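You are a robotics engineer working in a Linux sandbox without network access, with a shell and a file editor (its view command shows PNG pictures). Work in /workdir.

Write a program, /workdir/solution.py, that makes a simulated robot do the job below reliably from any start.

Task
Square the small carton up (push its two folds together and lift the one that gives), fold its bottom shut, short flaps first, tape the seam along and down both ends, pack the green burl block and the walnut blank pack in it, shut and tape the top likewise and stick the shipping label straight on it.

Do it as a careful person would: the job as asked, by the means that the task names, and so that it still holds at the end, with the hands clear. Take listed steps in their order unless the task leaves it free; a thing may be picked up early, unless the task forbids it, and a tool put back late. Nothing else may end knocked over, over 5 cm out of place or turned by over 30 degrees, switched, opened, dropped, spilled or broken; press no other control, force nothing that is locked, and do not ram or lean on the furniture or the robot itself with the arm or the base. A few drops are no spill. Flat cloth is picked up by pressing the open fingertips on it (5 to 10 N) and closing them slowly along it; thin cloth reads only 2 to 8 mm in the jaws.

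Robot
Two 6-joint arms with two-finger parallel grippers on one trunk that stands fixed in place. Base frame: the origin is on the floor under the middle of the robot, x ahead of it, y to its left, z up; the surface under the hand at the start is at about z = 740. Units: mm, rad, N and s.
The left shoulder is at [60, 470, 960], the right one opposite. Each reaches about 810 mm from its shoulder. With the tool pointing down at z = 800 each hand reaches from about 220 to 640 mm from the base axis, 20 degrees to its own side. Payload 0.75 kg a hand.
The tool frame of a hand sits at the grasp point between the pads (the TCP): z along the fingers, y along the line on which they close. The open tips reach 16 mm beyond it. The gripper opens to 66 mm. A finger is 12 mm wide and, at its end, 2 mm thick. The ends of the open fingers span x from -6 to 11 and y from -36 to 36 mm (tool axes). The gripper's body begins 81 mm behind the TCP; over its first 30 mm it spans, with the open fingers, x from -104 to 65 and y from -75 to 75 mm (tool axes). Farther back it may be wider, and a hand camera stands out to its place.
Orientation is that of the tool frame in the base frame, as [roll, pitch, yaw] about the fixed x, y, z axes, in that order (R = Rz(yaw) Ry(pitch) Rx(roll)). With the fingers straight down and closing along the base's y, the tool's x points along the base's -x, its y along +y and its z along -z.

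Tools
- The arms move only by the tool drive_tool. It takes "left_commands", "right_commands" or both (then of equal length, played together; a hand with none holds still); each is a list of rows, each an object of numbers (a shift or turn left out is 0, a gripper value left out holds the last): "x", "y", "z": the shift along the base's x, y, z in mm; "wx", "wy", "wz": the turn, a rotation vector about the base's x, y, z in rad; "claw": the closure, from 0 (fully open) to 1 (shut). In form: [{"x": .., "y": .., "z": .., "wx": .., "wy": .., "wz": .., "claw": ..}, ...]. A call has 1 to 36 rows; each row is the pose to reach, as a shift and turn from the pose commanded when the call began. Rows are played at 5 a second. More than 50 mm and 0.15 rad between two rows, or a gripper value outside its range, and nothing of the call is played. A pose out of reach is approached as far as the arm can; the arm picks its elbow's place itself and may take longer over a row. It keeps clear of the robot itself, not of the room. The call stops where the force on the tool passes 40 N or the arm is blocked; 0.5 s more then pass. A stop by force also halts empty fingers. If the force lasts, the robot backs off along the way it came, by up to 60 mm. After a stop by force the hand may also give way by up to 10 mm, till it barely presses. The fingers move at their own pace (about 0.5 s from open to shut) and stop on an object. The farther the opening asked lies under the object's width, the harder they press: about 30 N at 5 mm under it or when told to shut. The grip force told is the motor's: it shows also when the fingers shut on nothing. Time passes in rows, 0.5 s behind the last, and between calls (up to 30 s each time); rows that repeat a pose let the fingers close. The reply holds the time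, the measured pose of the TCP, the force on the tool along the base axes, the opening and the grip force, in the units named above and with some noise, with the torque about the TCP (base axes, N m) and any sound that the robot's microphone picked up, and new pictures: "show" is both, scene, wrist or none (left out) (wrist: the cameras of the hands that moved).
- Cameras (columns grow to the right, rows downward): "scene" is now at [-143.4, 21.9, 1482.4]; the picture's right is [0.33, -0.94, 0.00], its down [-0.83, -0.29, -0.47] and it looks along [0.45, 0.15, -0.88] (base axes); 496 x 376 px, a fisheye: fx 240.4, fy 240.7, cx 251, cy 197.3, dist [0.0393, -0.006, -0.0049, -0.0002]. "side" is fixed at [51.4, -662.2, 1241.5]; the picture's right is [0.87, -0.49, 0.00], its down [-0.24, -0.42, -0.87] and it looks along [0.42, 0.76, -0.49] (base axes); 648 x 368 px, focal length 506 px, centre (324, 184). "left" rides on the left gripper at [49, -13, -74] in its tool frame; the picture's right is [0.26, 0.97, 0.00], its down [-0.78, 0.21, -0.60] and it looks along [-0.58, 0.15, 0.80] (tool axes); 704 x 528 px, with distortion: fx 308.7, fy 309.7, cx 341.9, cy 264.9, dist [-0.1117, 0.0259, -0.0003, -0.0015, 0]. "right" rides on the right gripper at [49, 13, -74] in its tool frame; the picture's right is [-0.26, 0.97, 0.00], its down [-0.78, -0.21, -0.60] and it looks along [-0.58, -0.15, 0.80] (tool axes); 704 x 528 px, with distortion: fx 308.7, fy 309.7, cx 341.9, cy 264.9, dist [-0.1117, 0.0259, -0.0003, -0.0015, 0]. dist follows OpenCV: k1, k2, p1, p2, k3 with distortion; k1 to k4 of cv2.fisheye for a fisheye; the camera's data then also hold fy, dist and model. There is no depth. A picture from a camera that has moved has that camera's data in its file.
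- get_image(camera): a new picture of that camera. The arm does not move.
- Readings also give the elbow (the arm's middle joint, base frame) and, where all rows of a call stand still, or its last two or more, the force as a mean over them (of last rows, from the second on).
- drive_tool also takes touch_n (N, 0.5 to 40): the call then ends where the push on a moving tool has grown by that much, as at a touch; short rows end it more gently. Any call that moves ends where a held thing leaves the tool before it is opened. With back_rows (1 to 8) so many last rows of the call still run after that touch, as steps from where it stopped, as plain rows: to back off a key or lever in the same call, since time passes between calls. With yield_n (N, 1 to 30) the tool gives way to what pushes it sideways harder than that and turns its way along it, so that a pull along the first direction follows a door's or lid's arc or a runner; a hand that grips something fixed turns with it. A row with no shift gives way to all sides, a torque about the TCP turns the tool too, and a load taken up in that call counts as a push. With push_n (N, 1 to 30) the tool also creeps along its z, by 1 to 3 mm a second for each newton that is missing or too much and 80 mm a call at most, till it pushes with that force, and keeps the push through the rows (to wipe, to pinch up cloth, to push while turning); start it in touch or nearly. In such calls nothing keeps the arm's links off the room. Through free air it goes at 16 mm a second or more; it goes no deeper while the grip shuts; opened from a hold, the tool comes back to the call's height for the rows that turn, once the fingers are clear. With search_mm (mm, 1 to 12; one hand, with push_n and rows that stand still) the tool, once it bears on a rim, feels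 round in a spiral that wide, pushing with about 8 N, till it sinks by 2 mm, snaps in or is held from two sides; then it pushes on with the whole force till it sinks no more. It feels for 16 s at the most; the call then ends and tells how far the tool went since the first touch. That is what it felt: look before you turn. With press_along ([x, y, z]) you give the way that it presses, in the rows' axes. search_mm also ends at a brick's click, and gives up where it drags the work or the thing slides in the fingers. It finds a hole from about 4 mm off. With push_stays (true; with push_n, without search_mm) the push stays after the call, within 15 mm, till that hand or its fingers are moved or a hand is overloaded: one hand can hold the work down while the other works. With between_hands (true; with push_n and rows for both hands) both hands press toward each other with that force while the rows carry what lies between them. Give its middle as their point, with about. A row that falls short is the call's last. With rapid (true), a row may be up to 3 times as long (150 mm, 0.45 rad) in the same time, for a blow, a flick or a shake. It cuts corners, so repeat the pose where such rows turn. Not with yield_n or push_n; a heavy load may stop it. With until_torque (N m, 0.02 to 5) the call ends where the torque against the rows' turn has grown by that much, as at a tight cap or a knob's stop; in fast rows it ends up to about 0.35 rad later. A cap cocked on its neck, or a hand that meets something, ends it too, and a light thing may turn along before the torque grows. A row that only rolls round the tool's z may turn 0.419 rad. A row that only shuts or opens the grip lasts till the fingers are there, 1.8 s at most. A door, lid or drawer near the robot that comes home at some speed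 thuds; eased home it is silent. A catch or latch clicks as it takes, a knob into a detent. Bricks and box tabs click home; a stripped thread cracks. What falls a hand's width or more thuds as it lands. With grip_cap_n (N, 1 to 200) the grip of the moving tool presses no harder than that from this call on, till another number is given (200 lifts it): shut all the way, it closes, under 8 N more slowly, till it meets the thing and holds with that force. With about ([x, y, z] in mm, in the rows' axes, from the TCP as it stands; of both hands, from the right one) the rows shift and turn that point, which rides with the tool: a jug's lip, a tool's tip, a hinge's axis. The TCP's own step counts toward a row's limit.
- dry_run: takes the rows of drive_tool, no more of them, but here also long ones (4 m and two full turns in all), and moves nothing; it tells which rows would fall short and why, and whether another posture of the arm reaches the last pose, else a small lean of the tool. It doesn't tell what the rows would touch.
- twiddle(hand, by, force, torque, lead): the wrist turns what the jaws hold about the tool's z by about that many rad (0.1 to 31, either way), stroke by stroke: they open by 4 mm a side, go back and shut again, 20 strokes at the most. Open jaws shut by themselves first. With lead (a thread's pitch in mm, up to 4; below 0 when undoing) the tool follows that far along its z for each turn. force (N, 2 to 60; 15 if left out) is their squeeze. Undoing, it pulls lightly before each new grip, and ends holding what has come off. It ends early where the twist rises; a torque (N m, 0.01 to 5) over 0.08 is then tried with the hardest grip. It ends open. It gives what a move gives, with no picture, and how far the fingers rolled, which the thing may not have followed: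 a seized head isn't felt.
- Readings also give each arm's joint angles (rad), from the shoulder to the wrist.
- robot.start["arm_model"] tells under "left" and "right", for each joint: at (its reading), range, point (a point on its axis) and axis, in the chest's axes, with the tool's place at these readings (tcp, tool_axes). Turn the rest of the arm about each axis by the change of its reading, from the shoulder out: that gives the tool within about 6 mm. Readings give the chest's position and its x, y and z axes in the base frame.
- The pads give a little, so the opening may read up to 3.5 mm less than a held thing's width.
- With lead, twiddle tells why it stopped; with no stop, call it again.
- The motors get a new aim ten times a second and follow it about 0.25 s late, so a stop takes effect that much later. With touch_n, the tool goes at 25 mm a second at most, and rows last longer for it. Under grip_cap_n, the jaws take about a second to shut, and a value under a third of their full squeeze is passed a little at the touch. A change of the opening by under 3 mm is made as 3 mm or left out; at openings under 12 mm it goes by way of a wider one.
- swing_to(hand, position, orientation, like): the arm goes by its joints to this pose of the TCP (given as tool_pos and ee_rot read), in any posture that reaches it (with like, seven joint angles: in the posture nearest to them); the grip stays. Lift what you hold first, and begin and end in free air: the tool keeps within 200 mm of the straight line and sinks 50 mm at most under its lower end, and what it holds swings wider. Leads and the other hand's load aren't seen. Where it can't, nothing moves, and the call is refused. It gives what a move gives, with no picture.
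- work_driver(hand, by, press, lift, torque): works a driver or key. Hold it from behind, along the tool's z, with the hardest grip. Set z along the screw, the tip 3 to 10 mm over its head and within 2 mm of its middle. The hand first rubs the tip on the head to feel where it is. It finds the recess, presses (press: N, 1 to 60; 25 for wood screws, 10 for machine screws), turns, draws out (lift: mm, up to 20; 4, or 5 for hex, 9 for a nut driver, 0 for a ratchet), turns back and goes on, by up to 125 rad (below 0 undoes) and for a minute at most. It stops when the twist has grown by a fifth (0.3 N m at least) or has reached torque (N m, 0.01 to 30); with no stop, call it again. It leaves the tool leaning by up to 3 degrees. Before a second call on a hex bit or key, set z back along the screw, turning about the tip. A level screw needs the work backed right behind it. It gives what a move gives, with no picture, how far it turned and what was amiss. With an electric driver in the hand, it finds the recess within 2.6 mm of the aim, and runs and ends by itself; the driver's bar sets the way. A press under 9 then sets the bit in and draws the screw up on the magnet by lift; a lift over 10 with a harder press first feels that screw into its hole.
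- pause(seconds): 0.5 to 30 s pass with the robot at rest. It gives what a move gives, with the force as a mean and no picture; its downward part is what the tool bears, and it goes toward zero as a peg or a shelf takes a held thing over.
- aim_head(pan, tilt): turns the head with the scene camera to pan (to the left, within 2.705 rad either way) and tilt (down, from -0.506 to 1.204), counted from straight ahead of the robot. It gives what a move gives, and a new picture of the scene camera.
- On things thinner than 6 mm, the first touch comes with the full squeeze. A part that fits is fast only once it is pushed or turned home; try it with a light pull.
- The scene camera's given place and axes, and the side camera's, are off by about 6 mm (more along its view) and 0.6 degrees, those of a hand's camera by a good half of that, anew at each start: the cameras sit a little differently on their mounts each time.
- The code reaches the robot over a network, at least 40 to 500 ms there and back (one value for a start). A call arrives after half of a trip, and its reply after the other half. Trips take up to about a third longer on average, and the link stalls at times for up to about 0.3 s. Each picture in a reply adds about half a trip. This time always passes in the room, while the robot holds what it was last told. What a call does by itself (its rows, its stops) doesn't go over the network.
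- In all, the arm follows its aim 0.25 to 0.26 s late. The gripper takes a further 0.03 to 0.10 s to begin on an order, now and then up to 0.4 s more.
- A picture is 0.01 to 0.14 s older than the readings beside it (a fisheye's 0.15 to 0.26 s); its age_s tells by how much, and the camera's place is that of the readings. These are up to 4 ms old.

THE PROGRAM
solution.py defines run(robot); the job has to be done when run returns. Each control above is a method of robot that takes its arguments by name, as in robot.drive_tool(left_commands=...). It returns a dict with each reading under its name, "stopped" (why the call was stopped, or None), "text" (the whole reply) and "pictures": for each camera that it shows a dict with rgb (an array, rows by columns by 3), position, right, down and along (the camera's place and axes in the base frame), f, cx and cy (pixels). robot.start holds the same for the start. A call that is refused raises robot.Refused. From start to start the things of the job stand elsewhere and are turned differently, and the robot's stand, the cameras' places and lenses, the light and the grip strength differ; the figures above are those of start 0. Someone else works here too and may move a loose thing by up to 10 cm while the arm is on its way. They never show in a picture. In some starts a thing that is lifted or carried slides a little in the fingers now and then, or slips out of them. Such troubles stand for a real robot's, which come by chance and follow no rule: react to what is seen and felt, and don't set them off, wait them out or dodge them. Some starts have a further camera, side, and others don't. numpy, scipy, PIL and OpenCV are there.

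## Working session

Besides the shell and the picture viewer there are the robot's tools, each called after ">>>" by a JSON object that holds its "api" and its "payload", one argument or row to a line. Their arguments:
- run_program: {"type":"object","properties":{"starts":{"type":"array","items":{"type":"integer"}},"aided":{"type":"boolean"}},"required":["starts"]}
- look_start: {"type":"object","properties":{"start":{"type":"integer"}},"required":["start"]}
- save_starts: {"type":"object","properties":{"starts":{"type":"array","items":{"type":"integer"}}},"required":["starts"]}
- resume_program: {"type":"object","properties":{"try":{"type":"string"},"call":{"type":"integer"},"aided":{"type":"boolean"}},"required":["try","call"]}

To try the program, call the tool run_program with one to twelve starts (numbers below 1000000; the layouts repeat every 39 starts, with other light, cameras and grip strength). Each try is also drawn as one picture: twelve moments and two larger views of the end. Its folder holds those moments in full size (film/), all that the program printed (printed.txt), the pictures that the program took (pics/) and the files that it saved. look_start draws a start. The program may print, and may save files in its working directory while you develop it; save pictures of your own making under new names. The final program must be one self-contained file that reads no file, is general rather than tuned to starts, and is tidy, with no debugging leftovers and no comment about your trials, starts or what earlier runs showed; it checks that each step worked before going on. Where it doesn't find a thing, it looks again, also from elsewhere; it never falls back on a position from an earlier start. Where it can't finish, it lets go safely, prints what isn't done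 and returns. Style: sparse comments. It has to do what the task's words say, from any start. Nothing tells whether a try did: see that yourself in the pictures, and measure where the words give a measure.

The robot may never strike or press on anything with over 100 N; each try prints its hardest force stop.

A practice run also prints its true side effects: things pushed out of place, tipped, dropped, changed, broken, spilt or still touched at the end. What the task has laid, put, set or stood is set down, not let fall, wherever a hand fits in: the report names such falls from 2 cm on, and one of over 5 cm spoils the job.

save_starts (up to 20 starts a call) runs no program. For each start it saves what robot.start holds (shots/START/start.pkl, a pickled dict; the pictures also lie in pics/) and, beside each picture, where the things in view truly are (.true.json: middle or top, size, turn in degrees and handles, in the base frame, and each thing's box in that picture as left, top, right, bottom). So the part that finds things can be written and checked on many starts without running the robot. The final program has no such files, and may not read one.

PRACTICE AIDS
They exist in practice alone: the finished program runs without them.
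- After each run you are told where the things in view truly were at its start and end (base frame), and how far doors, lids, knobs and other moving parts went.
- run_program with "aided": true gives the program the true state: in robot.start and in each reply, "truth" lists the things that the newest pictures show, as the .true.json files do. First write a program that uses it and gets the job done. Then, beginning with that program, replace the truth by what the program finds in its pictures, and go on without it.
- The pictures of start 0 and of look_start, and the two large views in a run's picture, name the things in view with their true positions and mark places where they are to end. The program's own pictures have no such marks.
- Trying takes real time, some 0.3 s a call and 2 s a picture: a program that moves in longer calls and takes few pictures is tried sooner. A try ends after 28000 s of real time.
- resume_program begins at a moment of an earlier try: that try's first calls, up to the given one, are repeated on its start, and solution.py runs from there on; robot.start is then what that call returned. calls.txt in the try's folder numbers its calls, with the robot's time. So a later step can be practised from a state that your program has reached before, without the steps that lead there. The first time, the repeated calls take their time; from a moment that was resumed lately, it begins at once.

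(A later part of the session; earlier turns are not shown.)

```bash
cd /workdir && for d in runs/09[56]*; do echo -n "${d#runs/}: "; awk '/^== 5/{p=1} /^== 6/{p=0} p' $d/out.txt | awk '/ edge:/{n++; q=1; next} /on top/{q=0} q&&n==1' | sed 's/slack//; s/ F / /; s/  */ /g' | tr '\n' ' ' | cut -c1-210; echo; done; grep -n "ROLLER\b" src/d*.py src/c*.py | head
```

```text
095_start1014:  close [-1.4 0.4 -1.8 0.2 0.2 1. ] 0.77  sight [106 1 13]  -1.0+18.0 [4 2 -3]  7.0+16.4 [4 1 -1]  15.0+9.3 [3 0 1]  23.0+2.3 [4 0 5]  25.3+0.2 [3 0 6] 

095_start1015:  close [ 2.8 0.6 -1.4 0.1 0.7 -0.7] 0.76  sight [110 -2 12]  -1.0+18.5 [4 1 -3]  7.0+15.3 [3 0 -2]  15.0+7.8 [4 1 2]  22.8+0.7 [3 1 5] 

095_start1016:  close [ 1.7 -1.2 -0.9 1.4 -0.1 0.1] 0.73  sight [101 4 13]  -1.0+15.9 [4 2 -3]  7.0+12.1 [4 1 -2]  15.0+4.7 [4 1 2]  19.7+0.6 [3 1 5] 

095_start1017:  close [-9.7 0.1 -0.8 1.3 -0.5 -0.9] 0.77  sight [106 6 12]  -1.0+20.2 [4 0 -2]  7.0+15.5 [3 0 -1]  15.0+7.7 [3 0 3]  22.7+0.5 [4 -2 8] 

095_start1021:  close [1. 0.3 0.2 0.2 0.7 0.1] 0.72  sight [103 -5 9]  -1.0+20.3 [4 0 -3]  7.0+17.9 [4 1 -2]  15.0+9.4 [2 1 1]  23.0+2.1 [3 0 5]  25.1+0.3 [4 0 5] 

095_start1024:  close [-5.5 -1.6 0.6 1.6 -0.5 -0.1] 0.79  sight [108 7 13]  -1.0+19.8 [5 2 -3]  7.0+17.4 [4 1 -4]  15.0+9.6 [4 2 2]  23.0+2.5 [5 0 4]  25.5+0.4 [4 0 6] 

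095_start1027:  close [ 2.3 0.8 -1.5 0. 0.6 -0.4] 0.74  sight [111 -4 11]  -1.0+20.4 [4 1 -4]  7.0+18.4 [4 1 -4]  15.0+11.0 [2 0 1]  23.0+3.8 [3 0 4]  26.8+0.3 [4 0 6] 

095_start1036:  close [-0.5 2.7 -2.6 -0.6 0.7 1.4] 0.73  sight [105 0 12]  -1.0+19.8 [5 1 -3]  7.0+18.1 [4 2 -1]  15.0+10.6 [4 0 2]  23.0+3.1 [5 -1 6]  26.1+0.2 [5 -2 6] 

095_start1038:  close [ 1. -0.2 -2.1 0.4 0.2 0.1] 0.79  sight [108 3 12]  -1.0+19.3 [4 1 -3]  7.0+14.5 [4 2 -2]  15.0+7.4 [4 0 2]  22.4+1.0 [4 0 5] 

095_start1044:  close [-6.6 -0.2 -1.6 0.6 -0.3 -0. ] 0.79  sight [95 2 25]  -1.0+10.6 [2 0 2]  7.0+2.6 [3 0 5]  9.6+0.3 [4 0 6] 

095_start1051:  close [ 0.1 -0.5 0.1 0.5 0.4 -0.9] 0.84  sight [107 -1 12]  -1.0+16.1 [3 1 -3]  7.0+13.1 [4 1 -2]  15.0+6.2 [4 0 1]  21.2+0.7 [3 1 4] 

095_start1052:  close [-0.8 1.2 -0.7 0.2 0.5 -0.7] 0.84  sight [117 5 9]  -1.0+21.3 [4 2 -3]  7.0+20.3 [4 3 -2]  15.0+14.3 [4 1 0]  23.0+7.6 [4 0 3]  30.6+1.1 [3 0 6] 

096_start1018:  close [ 2. 0.9 -1. 0.9 0.2 0.4] 0.78  sight [104 -5 12]  -1.0+22.5 [5 2 -3]  7.0+17.5 [4 1 -2]  15.0+9.5 [4 1 2]  23.0+2.0 [5 0 6]  25.0+0.0 [5 0 6] 

096_start1019:  close [13.8 -4.1 1.9 1.7 0.3 -0.8] 0.49  sight [107 -3 16]  -1.0+19.3 [4 1 -2]  7.0+16.8 [5 1 -1]  15.0+10.2 [5 0 1]  23.0+12.3 [6 -2 -3]  31.0+13.1 [6 -1 -2]  39.0+14.2 [4 -2 -3] 

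096_start1020:  close [ 3.7 0.6 0.5 0.8 0.6 -0.3] 0.81  sight [110 -4 10]  -1.0+20.1 [4 1 -2]  7.0+18.2 [3 2 -2]  15.0+10.8 [3 0 2]  23.0+3.3 [3 1 4]  26.3+0.3 [3 0 6] 

096_start1022:  close [ 0.2 -0. -2.4 1.1 0. -1.2] 0.77  sight [111 -3 11]  -1.0+18.6 [4 2 -3]  7.0+15.9 [3 2 -2]  15.0+8.3 [3 0 1]  23.0+1.1 [2 0 5] 

096_start1023:  close [16.7 -3.3 0.9 1.8 -0.3 -0.7] 0.48  sight [101 -2 21]  -1.0+18.1 [5 1 -3]  7.0+15.4 [6 1 -1]  15.0+18.1 [7 0 -2]  23.0+18.5 [6 0 -3]  31.0+18.2 [8 0 -3]  39.0+18.1 [7 0 -2] 

096_start1025:  close [ 1.7 -1.5 -0.3 -0. 0.3 0.4] 0.73  sight [100 -1 14]  -1.0+19.0 [4 1 -4]  7.0+12.3 [4 0 0]  15.0+4.4 [3 -1 4]  19.4+0.9 [3 0 6] 

096_start1026:  close [-9.1 1.6 -2.4 0.8 -0.3 -0.1] 0.76  sight [106 -4 12]  -1.0+19.2 [5 0 -3]  7.0+15.9 [3 2 0]  15.0+8.2 [4 0 3]  23.0+0.8 [3 0 6] 

096_start1028:  close [-1.6 -1.5 -1.4 -0. 0.3 0.5] 0.75  sight [95 1 15]  -1.0+16.9 [4 1 -3]  7.0+11.4 [4 1 2]  15.0+3.8 [3 1 4]  18.8+0.9 [4 0 5] 

096_start1029:  close [-1.3 -2.6 -1.4 1.5 -1. -0.1] 0.71  sight [106 6 12]  -1.0+18.5 [4 0 -3]  7.0+17.4 [4 1 -2]  15.0+12.4 [3 0 0]  23.0+7.6 [2 0 2]  30.6+2.1 [3 -1 5]  32.7+0.4 [4 0 5] 

096_start1030:  close [-8.1 1.2 -2.5 0. 0.3 0.9] 0.78  sight [107 -1 12]  -1.0+20.5 [4 2 -2]  7.0+18.3 [4 1 -2]  15.0+10.3 [4 0 1]  23.0+3.2 [4 0 6]  26.2+0.7 [4 1 6] 

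096_start1037:  close [-5.4 -1.4 -3.6 1.1 -0.7 0.1] 0.72  sight [100 0 12]  -1.0+18.0 [4 0 -3]  7.0+17.4 [3 1 -4]  15.0+11.8 [3 1 0]  23.0+4.8 [3 0 4]  27.8+1.1 [1 0 6] 

096_start1053:  close [ 0.2 -0.5 -2.1 0.3 0.4 -0.1] 0.86  sight [108 4 13]  -1.0+20.0 [4 2 -3]  7.0+14.7 [5 0 -1]  15.0+11.2 [5 0 1]  23.0+3.8 [6 0 4]  26.8+0.4 [4 -1 7] 

src/d2_eyes.py:7:ROLL, ROLLER, ROLLER_R = vec(39, 8, 29), vec(141.5, -50.5, 29), 12.0
src/d2_eyes.py:284:        W = nudged(T, x, ROLLER)
src/d2_eyes.py:285:        edges = np.vstack([drum(W, ROLL, 54, eye, 8), drum(W, ROLLER, ROLLER_R, eye, 3), *(pieces(*apply(W, [(78, -32, z), (130, -58, z)]), 3) for z in (5, 53))])
src/d2_eyes.py:289:        W = nudged(T, x, ROLLER)
src/d2_eyes.py:296:    return nudged(T, x * (1, 0, 1, 0, 1, 0), ROLLER) if found > 0.4 else None
src/dev.py:92:        s += ' | roller %s lean %.0f roll %.0f | grip %s phi %.0f pry %.0f' % (I(apply(W, ROLLER) - CARD * Z), math.degrees(math.atan2(-W[0, 0], -W[2, 0])), math.degrees(math.asin(W[1, 0])), I(rel[:3, 3]), math.degrees(math.atan2(rel[0, 2], -rel[2, 2])), math.degrees(math.asin(rel[0, 1])))
```

```bash
cd /workdir && sed -n 255,388p src/d2_eyes.py; cat q80.py; for d in runs/09[56]*; do grep -h close $d/out.txt | awk '{print $NF}' | tr '\n' ' '; echo " ${d#runs/}"; done
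```

```text
def find_carton(view, box, spread=(16, 16, 6), walls=8, flaps=8):
    """The carton near its expected state, and how well its edges were found."""
    spread = np.concatenate([spread, [walls, 1], np.broadcast_to(flaps, 4)])
    x, found = view.fit(lambda x: Carton(box.stance, x).edges(), box.state, spread, card_colour)
    box = Carton(box.stance, x)
    return box, found + (0.15 * tape_shares(view, box)[1] if box.flaps.min() > 70 else 0)


def find_seam(view, B):
    """Where the rim B seems to be for the hand that rests on it."""
    edges, gate = seam_model()
    x, found = view.fit(lambda x: edges(nudged(B, x, -56 * X)), np.zeros(6), (7, 3.5, 3, 1, 0.7, 0.8), gate)
    note('   close', x, '%.2f' % found)
    return nudged(B, x, -56 * X) if found > 0.5 else B


def drum(T, centre, r, eye, n):
    """The outline of a 48 mm wide drum on the gun as it is seen from eye."""
    d = apply(inv(T), eye) - centre
    a = math.atan2(d[1], d[0]) + np.linspace(-1, 1, n + 1) * math.acos(r / np.linalg.norm(d[:2]))
    arc = centre + r * np.column_stack([np.cos(a), np.sin(a), 0 * a])
    return outline(apply(T, np.vstack([arc - 24 * Z, arc[::-1] + 24 * Z])), ([1] * n + [4]) * 2)


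def sight_gun(view, T, box):
    """The pose of the held gun, which is expected at T."""
    eye, solid = view.T[:3, 3], [(box.frame, vec(LONG, SHORT, DEEP + 2 * CARD) / 2)]

    def model(x):
        W = nudged(T, x, ROLLER)
        edges = np.vstack([drum(W, ROLL, 54, eye, 8), drum(W, ROLLER, ROLLER_R, eye, 3), *(pieces(*apply(W, [(78, -32, z), (130, -58, z)]), 3) for z in (5, 53))])
        return edges, np.ones(len(edges)), solid + [(W @ pose(ROLL), vec(38, 38, 22)), (W @ pose((104, -42, 29), rot(Z, -27)), vec(36, 1, 22))]

    def cover(x):
        W = nudged(T, x, ROLLER)
        inner, outer = (view.sample(tape, view.project(apply(W, [[(u, -50, z) for u in range(20, 150, 12) for z in zs]]))).mean() for zs in ((10, 29, 48), (-4, 62)))
        return inner - outer

    tape = orange(view.image).astype(np.float32)
    start = max((vec(u, 0, z, 0, turn, 0) for u in range(-30, 31, 10) for z in range(-60, 61, 6) for turn in range(-20, 21, 5)), key=cover)
    x, found = view.fit(model, start * (0.5, 1, 1, 1, 1, 1), (12, 4, 5, 1.5, 4, 1.5), lambda a, b: np.abs(like(a, ORANGE, 0.25) - like(b, ORANGE, 0.25)) * 0.5)
    return nudged(T, x * (1, 0, 1, 0, 1, 0), ROLLER) if found > 0.4 else None


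def table_shade(view):
    spots = on(np.eye(4), grid(range(310, 540, 8), range(-700, 200, 8)), TABLE)
    colours = view.sample(view.image, view.project(spots[None]))[0]
    colours = colours[colours.mean(1) > 0.6 * np.percentile(colours.mean(1), 90)]
    unburnt = colours[colours[:, 0] <= max(1.54, np.percentile(colours[:, 0], 10))]
    return np.median(unburnt / unburnt[:, 1:2], 0) * np.median(colours[:, 1])


class Eyes:
    def __init__(self, rig):
        self.rig, self.mount, self.head_known, self.shades = rig, np.eye(4), False, {}
        self.told_mounts = {arm.side: inv(arm.raw) @ Camera(rig.picture(arm.side)).T for arm in (rig.left, rig.right)}
        self.hand_mounts = dict(self.told_mounts)

    def view(self, picture):
        """The head's picture with the robot blanked out."""
        view = View(picture, self.mount)
        view.balance(table_shade(view))
        arms = np.zeros(view.hidden.shape, np.uint8)
        for arm in (self.rig.left, self.rig.right):
            _, elbow, wrist = forward(arm.side, arm.q, True)
            p, r = arm.balls(arm.q)
            links = np.vstack([np.linspace(shoulder(arm.side), elbow, 9), np.linspace(elbow, wrist, 9)])
            for c, size in zip(np.vstack([p, links]), np.append(r + 22, [55] * 18)):
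                cv2.circle(arms, tuple(map(int, view.project(c))), int(size * view.K[0, 0] / np.linalg.norm(c - view.T[:3, 3])) + 1, 1, -1)
        grey = (tint(view.image)[..., 1] > 0.15) & (view.image.mean(2) < 1.1) | (view.image.mean(2) < 0.25)
        view.hidden = ((arms > 0) & grey | (ndimage.maximum_filter(view.rgb.max(2), 3) < 12)).astype(np.float32)
        if self.head_known:
            cv2.fillPoly(view.hidden, [np.rint(view.project(outline(PLATFORM + 2 * X, (10, 30, 10, 30))[:, 0])).astype(np.int32)], 1)
        return view

    def hand_view(self, arm):
        """A hand's picture at half size, with the fingers blanked out."""
        picture = self.rig.picture(arm.side)
        half = {k: picture[k] / 2 - 0.25 * (k[0] == "c") for k in ("f", "fy", "cx", "cy")}
        view = View({**picture, **half, "rgb": cv2.resize(picture["rgb"], None, fx=0.5, fy=0.5, interpolation=cv2.INTER_AREA)})
        view.q = arm.joints_at(view.T @ inv(self.told_mounts[arm.side]))
        view.T = forward(arm.side, view.q) @ self.hand_mounts[arm.side]
        if arm.side not in self.shades:
            self.shades[arm.side] = 0.94 * table_shade(view)
        view.balance(self.shades[arm.side])
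        dark = (view.image.mean(2) < 0.45) & (like(view.image, GREY / 2, 0.2) > 0.3)
        view.hidden = ndimage.maximum_filter(ndimage.minimum_filter(dark, 7), 7).astype(np.float32)
        return view

    def held_gun(self, T, box):
        """While the left hand holds the flaps down, its camera looks along the seam at the gun."""
        view = self.hand_view(self.rig.left)
        view.T = box.rim @ inv(find_seam(view, box.rim)) @ view.T
        return sight_gun(view, T, box)

    def calibrate_head(self, picture):
        """Find how the head camera sits on its mount from the outline of the robot's own platform."""
        view, edges = self.view(picture), outline(PLATFORM, (10, 30, 10, 30))
        shade = np.median(view.sample(view.image, view.project(pieces((100, -300, 833), (100, 300, 833), 30))).reshape(-1, 3), 0)

        def gate(a, b):
            level = np.exp(-(np.log(b.mean(-1) / shade.mean() + 1e-3) / 0.5) ** 4)
            return level * like(b, tint(shade), 0.07) * np.clip((tint(b) - tint(a))[..., 1] / 0.06, 0, 1)

        x, found = view.locate((lambda T: (apply(T, edges), 1, []), gate), np.eye(4), (4, 4, 7, 0.5, 0.5, 0.5))
        self.mount, self.head_known = nudged(self.mount, x), found > 0.6

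    def calibrate_arm(self, side, views, marks):
        """Find the errors of an arm and its camera from its views of things at known places, the first of them the flat carton."""
        def tool(view, x):
            return forward(side, view.q, error=x[:9] * ARM_SPREAD) @ pose(R=from_rotvec(x[9:] * 0.006))

        nudges = []
        for view in views:
            hidden, view.hidden = view.hidden, 0 * view.hidden
            nudges.append(view.locate(finger_model(side), forward(side, view.q), (2, 2, 3.5, 0.3, 0.3, 0.3))[0])
            view.hidden = hidden
        mount, x = nudged(self.hand_mounts[side], np.median(nudges, 0)), np.zeros(12)
        wrist, seen = apply(inv(mount), -HAND * Z), {}
        for view in views:
            nudge, found = view.locate(*marks[0], (7, 7, 7, 3, 3, 3), wrist)
            view.T = nudged(view.T, nudge, wrist)
            if found > 0.5:
                seen[view] = view.sightings(*marks[0], 2)
        for loss in ("soft_l1", "cauchy", "cauchy"):
            x = least_squares(lambda x: np.concatenate([v.misses(tool(v, x) @ mount, s) for v, s in seen.items()] + [x]), x, loss=loss, f_scale=0.7).x
            for view in views:
                view.T = tool(view, x) @ mount
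                seen[view] = np.vstack([view.sightings(*mark) for mark in marks])
        agreeing = [np.sum(np.abs(v.misses(v.T, s)) < 0.7) for v, s in seen.items()]
        note('  calibrated', side, np.degrees(x[:6] * ARM_SPREAD[:6]), x[6:9] * ARM_SPREAD[6:], np.median(nudges, 0)[:3], I(agreeing), I([len(s) for s in seen.values()]))
        if sum(n > 15 for n in agreeing) < 3:
            raise Failed(f"the {side} hand's camera doesn't find the carton")
        errors[side], self.hand_mounts[side] = x[:9] * ARM_SPREAD, pose(R=from_rotvec(x[9:] * 0.006)) @ mount
from rl import *
import sys
# q80.py RUN cam:n,n,n ... : pictures by call number
ims=[]; run=sys.argv[1]
for a in sys.argv[2:]:
    cam,ns=a.split(':'); F={e['n']:f for f,e,*_ in frames(run,cam)}
    for n in map(int,ns.split(',')):
        k=min(F,key=lambda k:abs(k-n)); im=Image.open(F[k]).convert('RGB')
        ims.append(tag((im.crop((130,120,410,330)) if cam=='scene' else im).resize((480,360),Image.BICUBIC),'%s %d'%(cam,k)))
sheet(ims,3)
0.78 0.78 0.77 0.54 0.77 0.73 0.72 0.55  095_start1014
0.79 0.75 0.76 0.56 0.75 0.70 0.70 0.51  095_start1015
0.79 0.75 0.73 0.51 0.80 0.78 0.75 0.44  095_start1016
0.80 0.75 0.77 0.54 0.76 0.75 0.72 0.55  095_start1017
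0.82 0.79 0.72 0.52 0.87 0.82 0.76 0.54  095_start1021
0.81 0.80 0.79 0.59 0.79 0.72 0.73 0.57  095_start1024
0.78 0.75 0.74 0.60 0.80 0.78 0.82 0.56  095_start1027
0.79 0.73 0.73 0.56 0.83 0.80 0.78 0.57  095_start1036
0.87 0.82 0.79 0.56 0.81 0.80 0.78 0.59  095_start1038
0.84 0.79 0.79 0.58 0.84 0.72 0.75 0.49  095_start1044
0.89 0.85 0.84 0.65 0.88 0.85 0.83 0.63  095_start1051
0.88 0.83 0.84 0.62 0.48 0.43 0.46 0.39 0.83 0.86 0.81 0.61  095_start1052
0.85 0.79 0.78 0.58 0.83 0.75 0.72 0.53  096_start1018
0.71 0.53 0.49 0.22 0.78 0.67 0.70 0.52 0.72 0.72 0.69 0.50  096_start1019
0.89 0.86 0.81 0.62 0.80 0.82 0.78 0.52  096_start1020
0.85 0.81 0.77 0.56  096_start1022
0.68 0.50 0.48 0.18 0.56 0.55 0.54 0.51 0.72 0.72 0.68 0.54  096_start1023
0.78 0.76 0.73 0.59 0.85 0.81 0.78 0.57  096_start1025
0.82 0.81 0.76 0.56 0.75 0.74 0.74 0.53  096_start1026
0.79 0.76 0.75 0.55 0.77 0.75 0.75 0.53  096_start1028
0.75 0.73 0.71 0.46 0.74 0.72 0.73 0.47  096_start1029
0.88 0.84 0.78 0.63 0.88 0.85 0.81 0.64  096_start1030
0.79 0.74 0.72 0.56 0.78 0.75 0.73 0.50  096_start1037
0.87 0.84 0.86 0.59 0.46 0.44 0.46 0.39 0.86 0.83 0.84 0.57  096_start1053
```

```bash
cd /workdir && cat src/d1_fit.py; cat plib.py
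```

```text
STEP = 0.5
CORNERS = np.array([(a, b, c) for a in (-1, 1) for b in (-1, 1) for c in (-1, 1)], float)


def pieces(a, b, n):
    p = np.linspace(a, b, n + 1)
    return np.stack([p[:-1], p[1:]], 1)


def outline(points, counts):
    """Short pieces along a closed polygon; a side with a count of 0 is left out."""
    return np.vstack([pieces(a, b, n) for a, b, n in zip(points, np.roll(points, -1, 0), counts) if n])


def rectangle(T, hx, hy, counts, z=0.0):
    return outline(apply(T, [(-hx, -hy, z), (hx, -hy, z), (hx, hy, z), (-hx, hy, z)]), counts)


def circle(T, centre, r, n):
    a = np.linspace(0, 2 * math.pi, n, endpoint=False)
    return outline(apply(T, np.column_stack([np.cos(a), np.sin(a), 0 * a]) * r * (1 + 3.3 / n ** 2) + centre), [1] * n)


def screened(eye, points, solids):
    """Which points lie behind one of the boxes, each a pose and half sizes."""
    out = np.zeros(len(points), bool)
    for T, half in solids:
        o, p = apply(inv(T), eye), apply(inv(T), points)
        d = p - o + 1e-9
        a, b = (-half - o) / d, (half - o) / d
        enter, leave = np.minimum(a, b).max(1), np.maximum(a, b).min(1)
        out |= (enter < leave) & (enter < 1 - 4 / np.linalg.norm(d, axis=1))
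    return out


class View(Camera):
    """A picture in which models are fitted by their edges."""

    def __init__(self, picture, mount=np.eye(4)):
        super().__init__(picture)
        self.T = self.T @ mount
        self.image = self.rgb.astype(np.float32) / 160
        self.hidden = np.zeros(self.rgb.shape[:2], np.float32)

    def balance(self, shade):
        """Measure the colours against the table's. Red that has burnt out is judged by green and blue."""
        self.image /= shade
        red, green, blue = self.image.transpose(2, 0, 1)
        red[:] = np.maximum(red, (self.rgb[..., 0] > 246) * green * np.sqrt(green / (blue + 1e-3)))

    def hide(self, points):
        """Leave out what lies behind the hull of these points."""
        cv2.fillConvexPoly(self.hidden, cv2.convexHull(np.int32(self.project(points).clip(-999, 1999))), 1)

    def sample(self, image, px, border=0):
        flat = px.reshape(len(px), -1, 2).astype(np.float32)
        out = cv2.remap(image, flat, None, cv2.INTER_LINEAR, borderMode=cv2.BORDER_CONSTANT, borderValue=(border,) * 3)
        return out.reshape(px.shape[:-1] + image.shape[2:])

    def shows(self, points, test):
        """The share of these points, as far as they are in sight, whose colour passes the test."""
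        px = self.project(np.reshape(points, (1, -1, 3)))
        seen = self.sample(self.hidden, px, 1) < 0.5
        return np.sum(seen * (test(self.sample(self.image, px)) > 0.3)) / max(seen.sum(), seen.size / 3)

    def responses(self, ends, reach, gate):
        """For each piece, how much of an edge the picture shows at offsets across it (0 to 1), and where it is hidden."""
        along = ends[:, 1] - ends[:, 0]
        normal = along[:, ::-1] * (1, -1) / (np.linalg.norm(along, axis=1, keepdims=True) + 1e-9)
        offsets = np.arange(-reach - 2, reach + 2 + STEP, STEP)
        px = ends[:, :1, None] + np.linspace(0.06, 0.94, 8)[:, None, None] * along[:, None, None] + offsets[:, None] * normal[:, None, None]
        colour = self.sample(self.image, px).mean(1)
        a, b = colour[:, 2:-6], colour[:, 6:-2]
        rise = np.linalg.norm(b - a, axis=2) + 1e-3
        d = np.log((b + 0.05) / (a + 0.05))
        contrast = np.sqrt(d.mean(2) ** 2 + 9 * d.var(2)) * gate(colour[:, :-8], colour[:, 8:]) / 0.045
        contrast = ndimage.maximum_filter1d(contrast, 3, axis=1) ** 2
        hidden = ndimage.maximum_filter1d(self.sample(self.hidden, px, 1).max(1), 5, axis=1)[:, 4:-4] > 0.3
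        return (rise / ndimage.maximum_filter1d(rise, 9, axis=1)) ** 2 * contrast / (contrast + 1), hidden, normal

    def fit(self, model, guess, spread, gate):
        """The parameters near guess at which the model's edges lie on the picture's, and the share of them found.

        model gives pieces of edges (in space, or seen by a camera of its own), their weights and boxes that may hide them."""
        guess, spread = np.array(guess, float), np.array(spread, float)
        x, rng = guess, np.random.default_rng(0)
        for width, starts in ((1, 8), (0.8, 6), (0.5, 3), (0.25, 2), (0.1, 1)):
            edges, weights, solids = model(x)
            weights = np.broadcast_to(weights, len(edges))
            use = (weights > 0) & ~screened(self.T[:3, 3], edges.mean(1), solids)
            ends = self.project(edges[use])
            slopes = np.stack([self.project(model(x + d)[0][use].mean(1)) - self.project(edges[use].mean(1)) for d in np.diag(spread / 20)], -1) * 20
            reach = int(np.clip(np.percentile(np.linalg.norm(slopes, axis=(1, 2)), 90) * 2.2 * width + 3, 4, 75))
            response, hidden, normal = self.responses(ends, reach, gate)
            slopes = np.einsum("ni,nij->nj", normal, slopes)
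            weight = weights[use] * np.clip(np.linalg.norm(ends[:, 1] - ends[:, 0], axis=1) / 6, 0, 1)
            table = np.where(hidden, 0.3, response) * weight[:, None]
            step = search(table, slopes / STEP, (x - guess) / spread, width, rng, starts)
            x = x + step * spread
        at = np.arange(len(table)), np.clip(np.rint(slopes @ step / STEP + reach / STEP).astype(int), 0, table.shape[1] - 1)
        shown = weight * ~hidden[at]
        return x, float(ndimage.maximum_filter1d(response, 3, axis=1)[at] @ shown / (shown.sum() + 2))

    def sightings(self, model, T, reach=3):
        """Rows of: a point on an edge of the model, the pixel at which it shows, the edge's normal there and a weight."""
        edges, _, solids = model[0](T)
        edges = edges[~screened(self.T[:3, 3], edges.mean(1), solids)]
        ends, middles = self.project(edges), edges.mean(1)
        response, hidden, normal = self.responses(ends, reach, model[1])
        weight = response.max(1) * ~hidden.any(1) * np.clip(np.linalg.norm(ends[:, 1] - ends[:, 0], axis=1) / 10, 0, 1)
        pixels = self.project(middles) + normal * (response.argmax(1) * STEP - reach)[:, None]
        return np.column_stack([middles, pixels, normal, weight])[weight > 0.3]

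    def misses(self, T, sightings):
        """By how many pixels a camera at T would see these edges elsewhere."""
        return ((self.pixels(apply(inv(T), sightings[:, :3])) - sightings[:, 3:5]) * sightings[:, 5:7]).sum(1) * sightings[:, 7]

    def locate(self, model, T, spread, pivot=np.zeros(3)):
        """The nudge that brings the camera to where it sees the model at T as the picture shows it."""
        return self.fit(lambda x: model[0](self.T @ inv(nudged(self.T, x, pivot)) @ T), np.zeros(6), spread, model[1])


def nudged(T, x, pivot=np.zeros(3)):
    """T shifted along and turned (in degrees) about its own axes through this point."""
    return T @ pose(pivot + x[:3], from_rotvec(np.radians(x[3:6]))) @ pose(-pivot)


def search(table, slopes, offset, width, rng, starts):
    """The step that moves all rows of the table onto their highest values, found by narrowing down random tries."""
    n, size = table.shape
    rows = np.arange(n) * size

    def scores(tries, blur):
        smooth = ndimage.gaussian_filter1d(ndimage.maximum_filter1d(table, 1 + 2 * int(blur / 2), axis=1), max(blur / 2, 0.6), axis=1).ravel()
        d = np.clip(tries @ slopes.T + size // 2, 0, size - 1.001)
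        i = d.astype(int)
        return (smooth[rows + i] * (1 + i - d) + smooth[rows + i + 1] * (d - i)).sum(1) - 0.25 * ((tries + offset) ** 2).sum(1)

    def narrow(mean, root):
        for _ in range(12):
            tries = mean + rng.standard_normal((500, len(mean))) @ root.T
            best = tries[np.argsort(scores(tries, np.median(np.linalg.norm(slopes @ root, axis=1)) * 0.25))[-40:]]
            mean, root = best.mean(0), np.linalg.cholesky(np.cov(best.T).reshape(root.shape) + 0.12 * root @ root.T)
        return mean

    ends = np.array([narrow(rng.standard_normal(len(offset)) * width * (k > 0), np.eye(len(offset)) * width * (0.7 if k else 1.2)) for k in range(starts)])
    return ends[scores(ends, 2).argmax()]


def tint(colour):
    """Red and blue against green, whatever the brightness."""
    c = np.log(colour + 0.05)
    return np.stack([c[..., 0] - c[..., 1], c[..., 2] - c[..., 1]], -1)


def like(colour, wanted, width):
    return np.exp(-0.5 * ((tint(colour) - wanted) ** 2).sum(-1) / width ** 2)
from lib import *
import time
for f in ('b_robot','c_carton','d1_fit','d2_eyes','e_moves'): exec(open('/workdir/src/%s.py'%f).read())
class Fake:
    def __init__(s,st): s.start=st
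def shot(s):
    st=pickle.load(open(f'shots/{s}/start.pkl','rb')); return Eyes(Rig(Fake(st))),st['pictures']['scene'],{t['name']:t for t in json.load(open(f'shots/{s}/pics/000_scene.true.json'))['things']}
def draw(view,edges,p,half=60,sc=5,solids=None):
    u,v=view.project(np.array(p,float)).astype(int); rgb=view.rgb.copy(); rgb[view.hidden>0]//=2; rgb[view.hidden>0,2]+=60
    im=Image.fromarray(rgb).crop((u-half,v-half,u+half,v+half)).resize((int(2*half*sc),)*2,Image.BICUBIC); d=ImageDraw.Draw(im)
    if solids is not None: edges=edges[~screened(view.T[:3,3],edges.mean(1),solids)]
    for a,b in (view.project(edges)-(u-half,v-half)+.5)*sc: d.line([*(a*.8+b*.2),*(a*.2+b*.8)],fill=(0,255,255))
    return im

NAMES = ['front', 'left', 'back', 'right']
def truth_carton(seen, mem):
    get = lambda n, d=0: mem['small carton ' + n]['now'] if 'small carton ' + n in mem else d
    ang = next((seen['small carton %s wall' % n]['now'] if n != 'back' else 180 - seen['small carton back wall']['now'] for n in NAMES[1:] if 'small carton %s wall' % n in seen), get('left wall', 90))
    up, lo = [get(n + ' top flap') for n in NAMES], [get(n + ' bottom flap') for n in NAMES]
    names = ['small carton'] + ['small carton %s wall' % n for n in NAMES[1:]] + ['small carton %s %s flap' % (n, e) for e in ('top', 'bottom') for n in NAMES]
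    pairs = [(P[0][:3, 3], seen[n]['centre']) for n, P in zip(names, panels(ang, up, lo)) if n in seen]
    if len(pairs) < 4: return None
    A, B = (np.array(a, float) for a in zip(*pairs))
    Rm = Rotation.align_vectors(B - B.mean(0), A - A.mean(0))[0].as_matrix()
    F = pose(B.mean(0) - Rm @ A.mean(0), Rm)
    if F[2, 1] > 0.99:
        C = F @ pose((-75 * math.cos(math.radians(ang)) * -1, 0, 0), LYING.T)
        return Carton('lying', (*C[:2, 3], heading(C), ang, 0, *up))
    if F[2, 2] < -0.99:
        C = F @ pose(R=rot(Y, 180)); return Carton('on flaps', (*F[:2, 3], heading(C), 180 - ang, F[2, 3] - 866.5, lo[0], lo[3], lo[2], lo[1]))
    if F[2, 2] > 0.99: return Carton('on bottom', (*F[:2, 3], heading(F), ang, F[2, 3] - 794.1, *up))
def frames(run, cam='scene'):
    run = sorted(glob.glob('/workdir/runs/%s*/' % run), key=len)[0]
    log = pickle.load(open(run + 'log.pkl', 'rb')); files = sorted(glob.glob(run + 'pics/*_%s.png' % cam), key=lambda f: int(f.split('/')[-1].split('_')[0]))
    ents = []; last = None; mem = {}
    for e in log:
        r = e['reply']
        if 'left_tool_pos' in r: last = r
        seen = {t['name']: t for t in r.get('truth', [])}; mem = {**mem, **seen}
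        if cam in e['pics']: ents.append((e, last, seen, mem))
    for f, (e, last, seen, mem) in zip(files[-len(ents):], ents):
        if last: yield f, e, last, seen, mem
def note(*a): pass
def I(a): return str(np.round(a).astype(int).tolist()).replace(',', '')
```

```bash
cd /workdir && grep -n "def seam_model" -A22 src/d2_eyes.py; for s in 095_start1052 096_start1053; do awk '/^== 8/{p=1} /^== 10/{p=0} p' runs/$s/out.txt | grep -v "load\|slack" | head -32 | cut -c1-140; done; cat rl.py | head -40
```

```text
95:def seam_model():
96-    def edges(T):
97-        return np.vstack([rectangle(T @ pose((0, s * FLAP / 2, CARD)), LONG / 2 - 3, FLAP / 2 - 0.5, (12, 6, 12, 6)) for s in (1, -1)]), 1, []
98-
99-    return edges, lambda a, b: like(b, WOOD, 0.12) * np.clip(b.mean(-1) * 3 - 1.6, 0, 1) * untaped(a, b)
100-
101-
102-def flat_model():
103-    hx, left, right = DEEP / 2 + FLAP, LONG / 2, -LONG / 2 - SHORT
104-    half = np.array([(DEEP / 2, right, 12), (DEEP / 2, right + 3, 12), (hx, right + 3, 12), (hx, left - SHORT, 12),
105-                     (hx, left - SHORT, CARD), (hx, left - 3, CARD), (hx, left - 3, 7), (DEEP / 2, left - 3, 7), (DEEP / 2, left, 7)])
106-    counts = [0, 3, 8, 0, 5, 0, 3, 0]
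107-    edges = outline(np.vstack([half, half[::-1] * (-1, 1, 1)]), counts + [4] + counts[::-1] + [4])
108-    return lambda T: (apply(T, edges), 1, []), lambda a, b: like(b, WOOD, 0.1) * (b.mean(-1) > a.mean(-1)) * 1.5
109-
110-
111-def finger_model(side):
112-    """The outline of the open fingers as the hand's own camera sees it."""
113-    lines = [(((x, 33 * s, -40), (-2, 33 * s, 12)), ((10.2, 38 * s, 10), (16, 52 * s, -20))) for s, x in ((SIGN[side], -5.7), (-SIGN[side], -13.1))]
114-    edges = np.vstack([pieces(*line, 6) for pair in lines for line in pair])
115-    return lambda T: (apply(T, edges), 1, []), lambda a, b: (np.minimum(a, b).mean(-1) < 0.45) * (np.maximum(a, b).mean(-1) > 0.4) * 0.3
116-
117-
== 8 fold the top shut: call 348 t=825
[352 t850] short140 | L e[9 -5 10] F[11 -10 10] g34 | R e[-4 3 5] F[-13 0 16] g34 ?
[355 t859] see ottom [364 -81 -32 91 0 -38 86 -52 86] 0.73 true ?
[359 t868] long90 | L e[10 4 0] F[4 -1 18] g29 | R e[1 -2 0] F[-2 -5 19] g28 ?
[360 t868] see ottom [366 -84 -36 89 0 91 90 91 90] 0.70 true ?
== 9 tape the top: call 367 t=886
   gun [316 151 16 61 188] 88 0.78 [495 -581] -117
[369 t886] see ottom [365 -84 -36 87 0 91 90 91 90] 0.67 true ?
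   gun [317 154 16 60 188] 88 0.78 [496 -581] -118
   gun shows 5383 5123
[377 t909] hover: ? g22 e[-1 1 -7] F[3 2 -4] M[0 10 4]
   close [ 3.2  3.2 -1.9  0.   0.5  0.2] 0.83
   sight [109 -16 37]
[386 t921] pressed: ? g22 e[3 -3 -2] F[6 -3 -4] M[-50 -62 12]
   close [ 3.   3.1 -1.8  0.   0.4  0.3] 0.86
   sight [121 2 -22]
[389 t927] edge: ? g22 e[-4 4 -8] F[1 0 -6] M[1 0 1]
   close [ 3.2  3.1 -1.8  0.   0.3  0.3] 0.81
   sight [104 -7 -9]
[397 t936] on top: ? g22 e[0 -1 -4] F[1 0 2] M[5 26 1]
   close [ 3.3  3.  -1.8 -0.   0.3  0.2] 0.61
   sight [10 -2 12]
[401 t942] half: ? g22 e[0 -1 1] F[0 -1 4] M[10 46 7]
[408 t959] near end: ? g22 e[-1 -1 0] F[1 0 5] M[8 52 5]
[414 t974] seated: ? g22 e[-2 0 -8] F[-6 8 -4] M[52 79 -12]
[415 t977] near wall: ? g22 e[1 -1 0] F[-7 3 -3] M[44 83 -10]
[427 t1011] see ottom [368 -87 -36 88 1 90 90 91 90] 0.70 true ?
  tape seam 1.00 near 1.00
  tape far 1.00
== 8 fold the top shut: call 339 t=700
[343 t724] short140 | L e[9 -5 7] F[10 -10 10] g34 | R e[-4 3 5] F[-14 1 14] g34 ?
[346 t732] see ottom [362 -84 -32 89 0 -36 86 -54 87] 0.76 true ?
[350 t740] long90 | L e[6 2 0] F[2 0 18] g29 | R e[0 -1 0] F[-4 -8 20] g28 ?
[351 t740] see ottom [359 -90 -34 86 0 89 90 89 90] 0.73 true ?
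== 9 tape the top: call 358 t=755
   gun [341 170 22 68 200] 89 0.81 [482 -571] -125
[360 t755] see ottom [359 -91 -33 87 0 90 90 90 90] 0.73 true ?
   gun [331 156 18 70 198] 88 0.81 [482 -571] -125
   gun shows 5427 4513
[368 t774] hover: ? g22 e[-2 1 0] F[-2 -1 -6] M[-1 -2 3]
   close [-4.5  3.5 -3.1 -0.1 -0.   0.5] 0.86
   sight [109 -15 41]
[379 t785] pressed: ? g22 e[4 -3 -3] F[8 -3 -4] M[-54 -76 10]
   close [-6.3  3.5 -3.1 -0.1 -0.2  0.6] 0.83
   sight [113 0 -29]
[382 t791] edge: ? g22 e[-4 6 -8] F[1 0 -6] M[6 -1 1]
   close [-6.4  3.5 -3.1 -0.2 -0.1  0.6] 0.84
   sight [102 2 13]
[388 t796] on top: ? g22 e[2 2 -1] F[3 0 7] M[16 55 3]
   close [-6.2  3.5 -3.1 -0.1 -0.2  0.7] 0.57
   sight [10 1 10]
[392 t801] half: ? g22 e[0 1 0] F[1 -1 5] M[21 42 3]
[399 t815] near end: ? g22 e[-2 1 1] F[0 0 3] M[15 25 4]
[405 t830] seated: ? g22 e[-2 1 -7] F[-6 7 -4] M[46 82 -14]
[406 t833] near wall: ? g22 e[0 0 -2] F[-5 4 -3] M[39 74 -11]
  [411] STOPPED stopped in row 14 (right hand): the held thing left the tool; the comm
  [411] heard: thud
  FAILED: the right hand lost what it held
   gun [-44 -57 18 34 170] 90 0.43 [498 -448] 158
   gun [-42 -56 26 36 170] 89 0.43 [498 -448] -201
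   gun shows 2416 1852
"""Replay a run's pictures with its calibration: views(run, cam) yields (call, view, truth, rig)."""
from plib import *
def views(run, cam, lo=0, hi=9999):
    d = sorted(glob.glob('/workdir/runs/%s*/' % run), key=len)[0]
    S = pickle.load(open(sorted(glob.glob(d + 'state_*.pkl'))[-1], 'rb'))
    for f, e, last, seen, mem in frames(run, cam):
        if lo <= e['n'] <= hi:
            rig = Rig(Fake(last)); errors.update(S['errors']); eyes = Eyes.__new__(Eyes); eyes.__dict__.update(S["eyes"], rig=rig, head_known=True)
            pic = {**e['pics'][cam], 'rgb': np.array(Image.open(f).convert('RGB'))}; rig.picture = lambda n: pic
            yield e['n'], eyes.view(pic) if cam == 'scene' else View(pic) if cam == 'side' else eyes.hand_view(getattr(rig, cam)), {**mem, **seen}, rig
def over(v, edges=(), solids=None, sc=1):
    rgb = v.rgb.copy(); im = Image.fromarray(rgb).resize((int(rgb.shape[1]*sc), int(rgb.shape[0]*sc))); dr = ImageDraw.Draw(im)
    if len(edges):
        if solids is not None: edges = edges[~screened(v.T[:3, 3], edges.mean(1), solids)]
        for a, b in (v.project(edges)+.5)*sc: dr.line([*(a*.8+b*.2), *(a*.2+b*.8)], fill=(0, 255, 255))
    return im
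def sheet(ims, cols, out='v/m.png'):
    w, h = max(i.width for i in ims), max(i.height for i in ims); M = Image.new('RGB', (w*cols, h*math.ceil(len(ims)/cols)))
    for k, im in enumerate(ims): M.paste(im, (w*(k%cols), h*(k//cols)))
    M.save(out)
def tag(im, s): ImageDraw.Draw(im).text((3, 3), str(s), fill=(255, 255, 0)); return im
```

```bash
cd /workdir && python3 q80.py 096_start1019 left:153,163,165,174 scene:144,139 && echo ok
```

```text
ok
```

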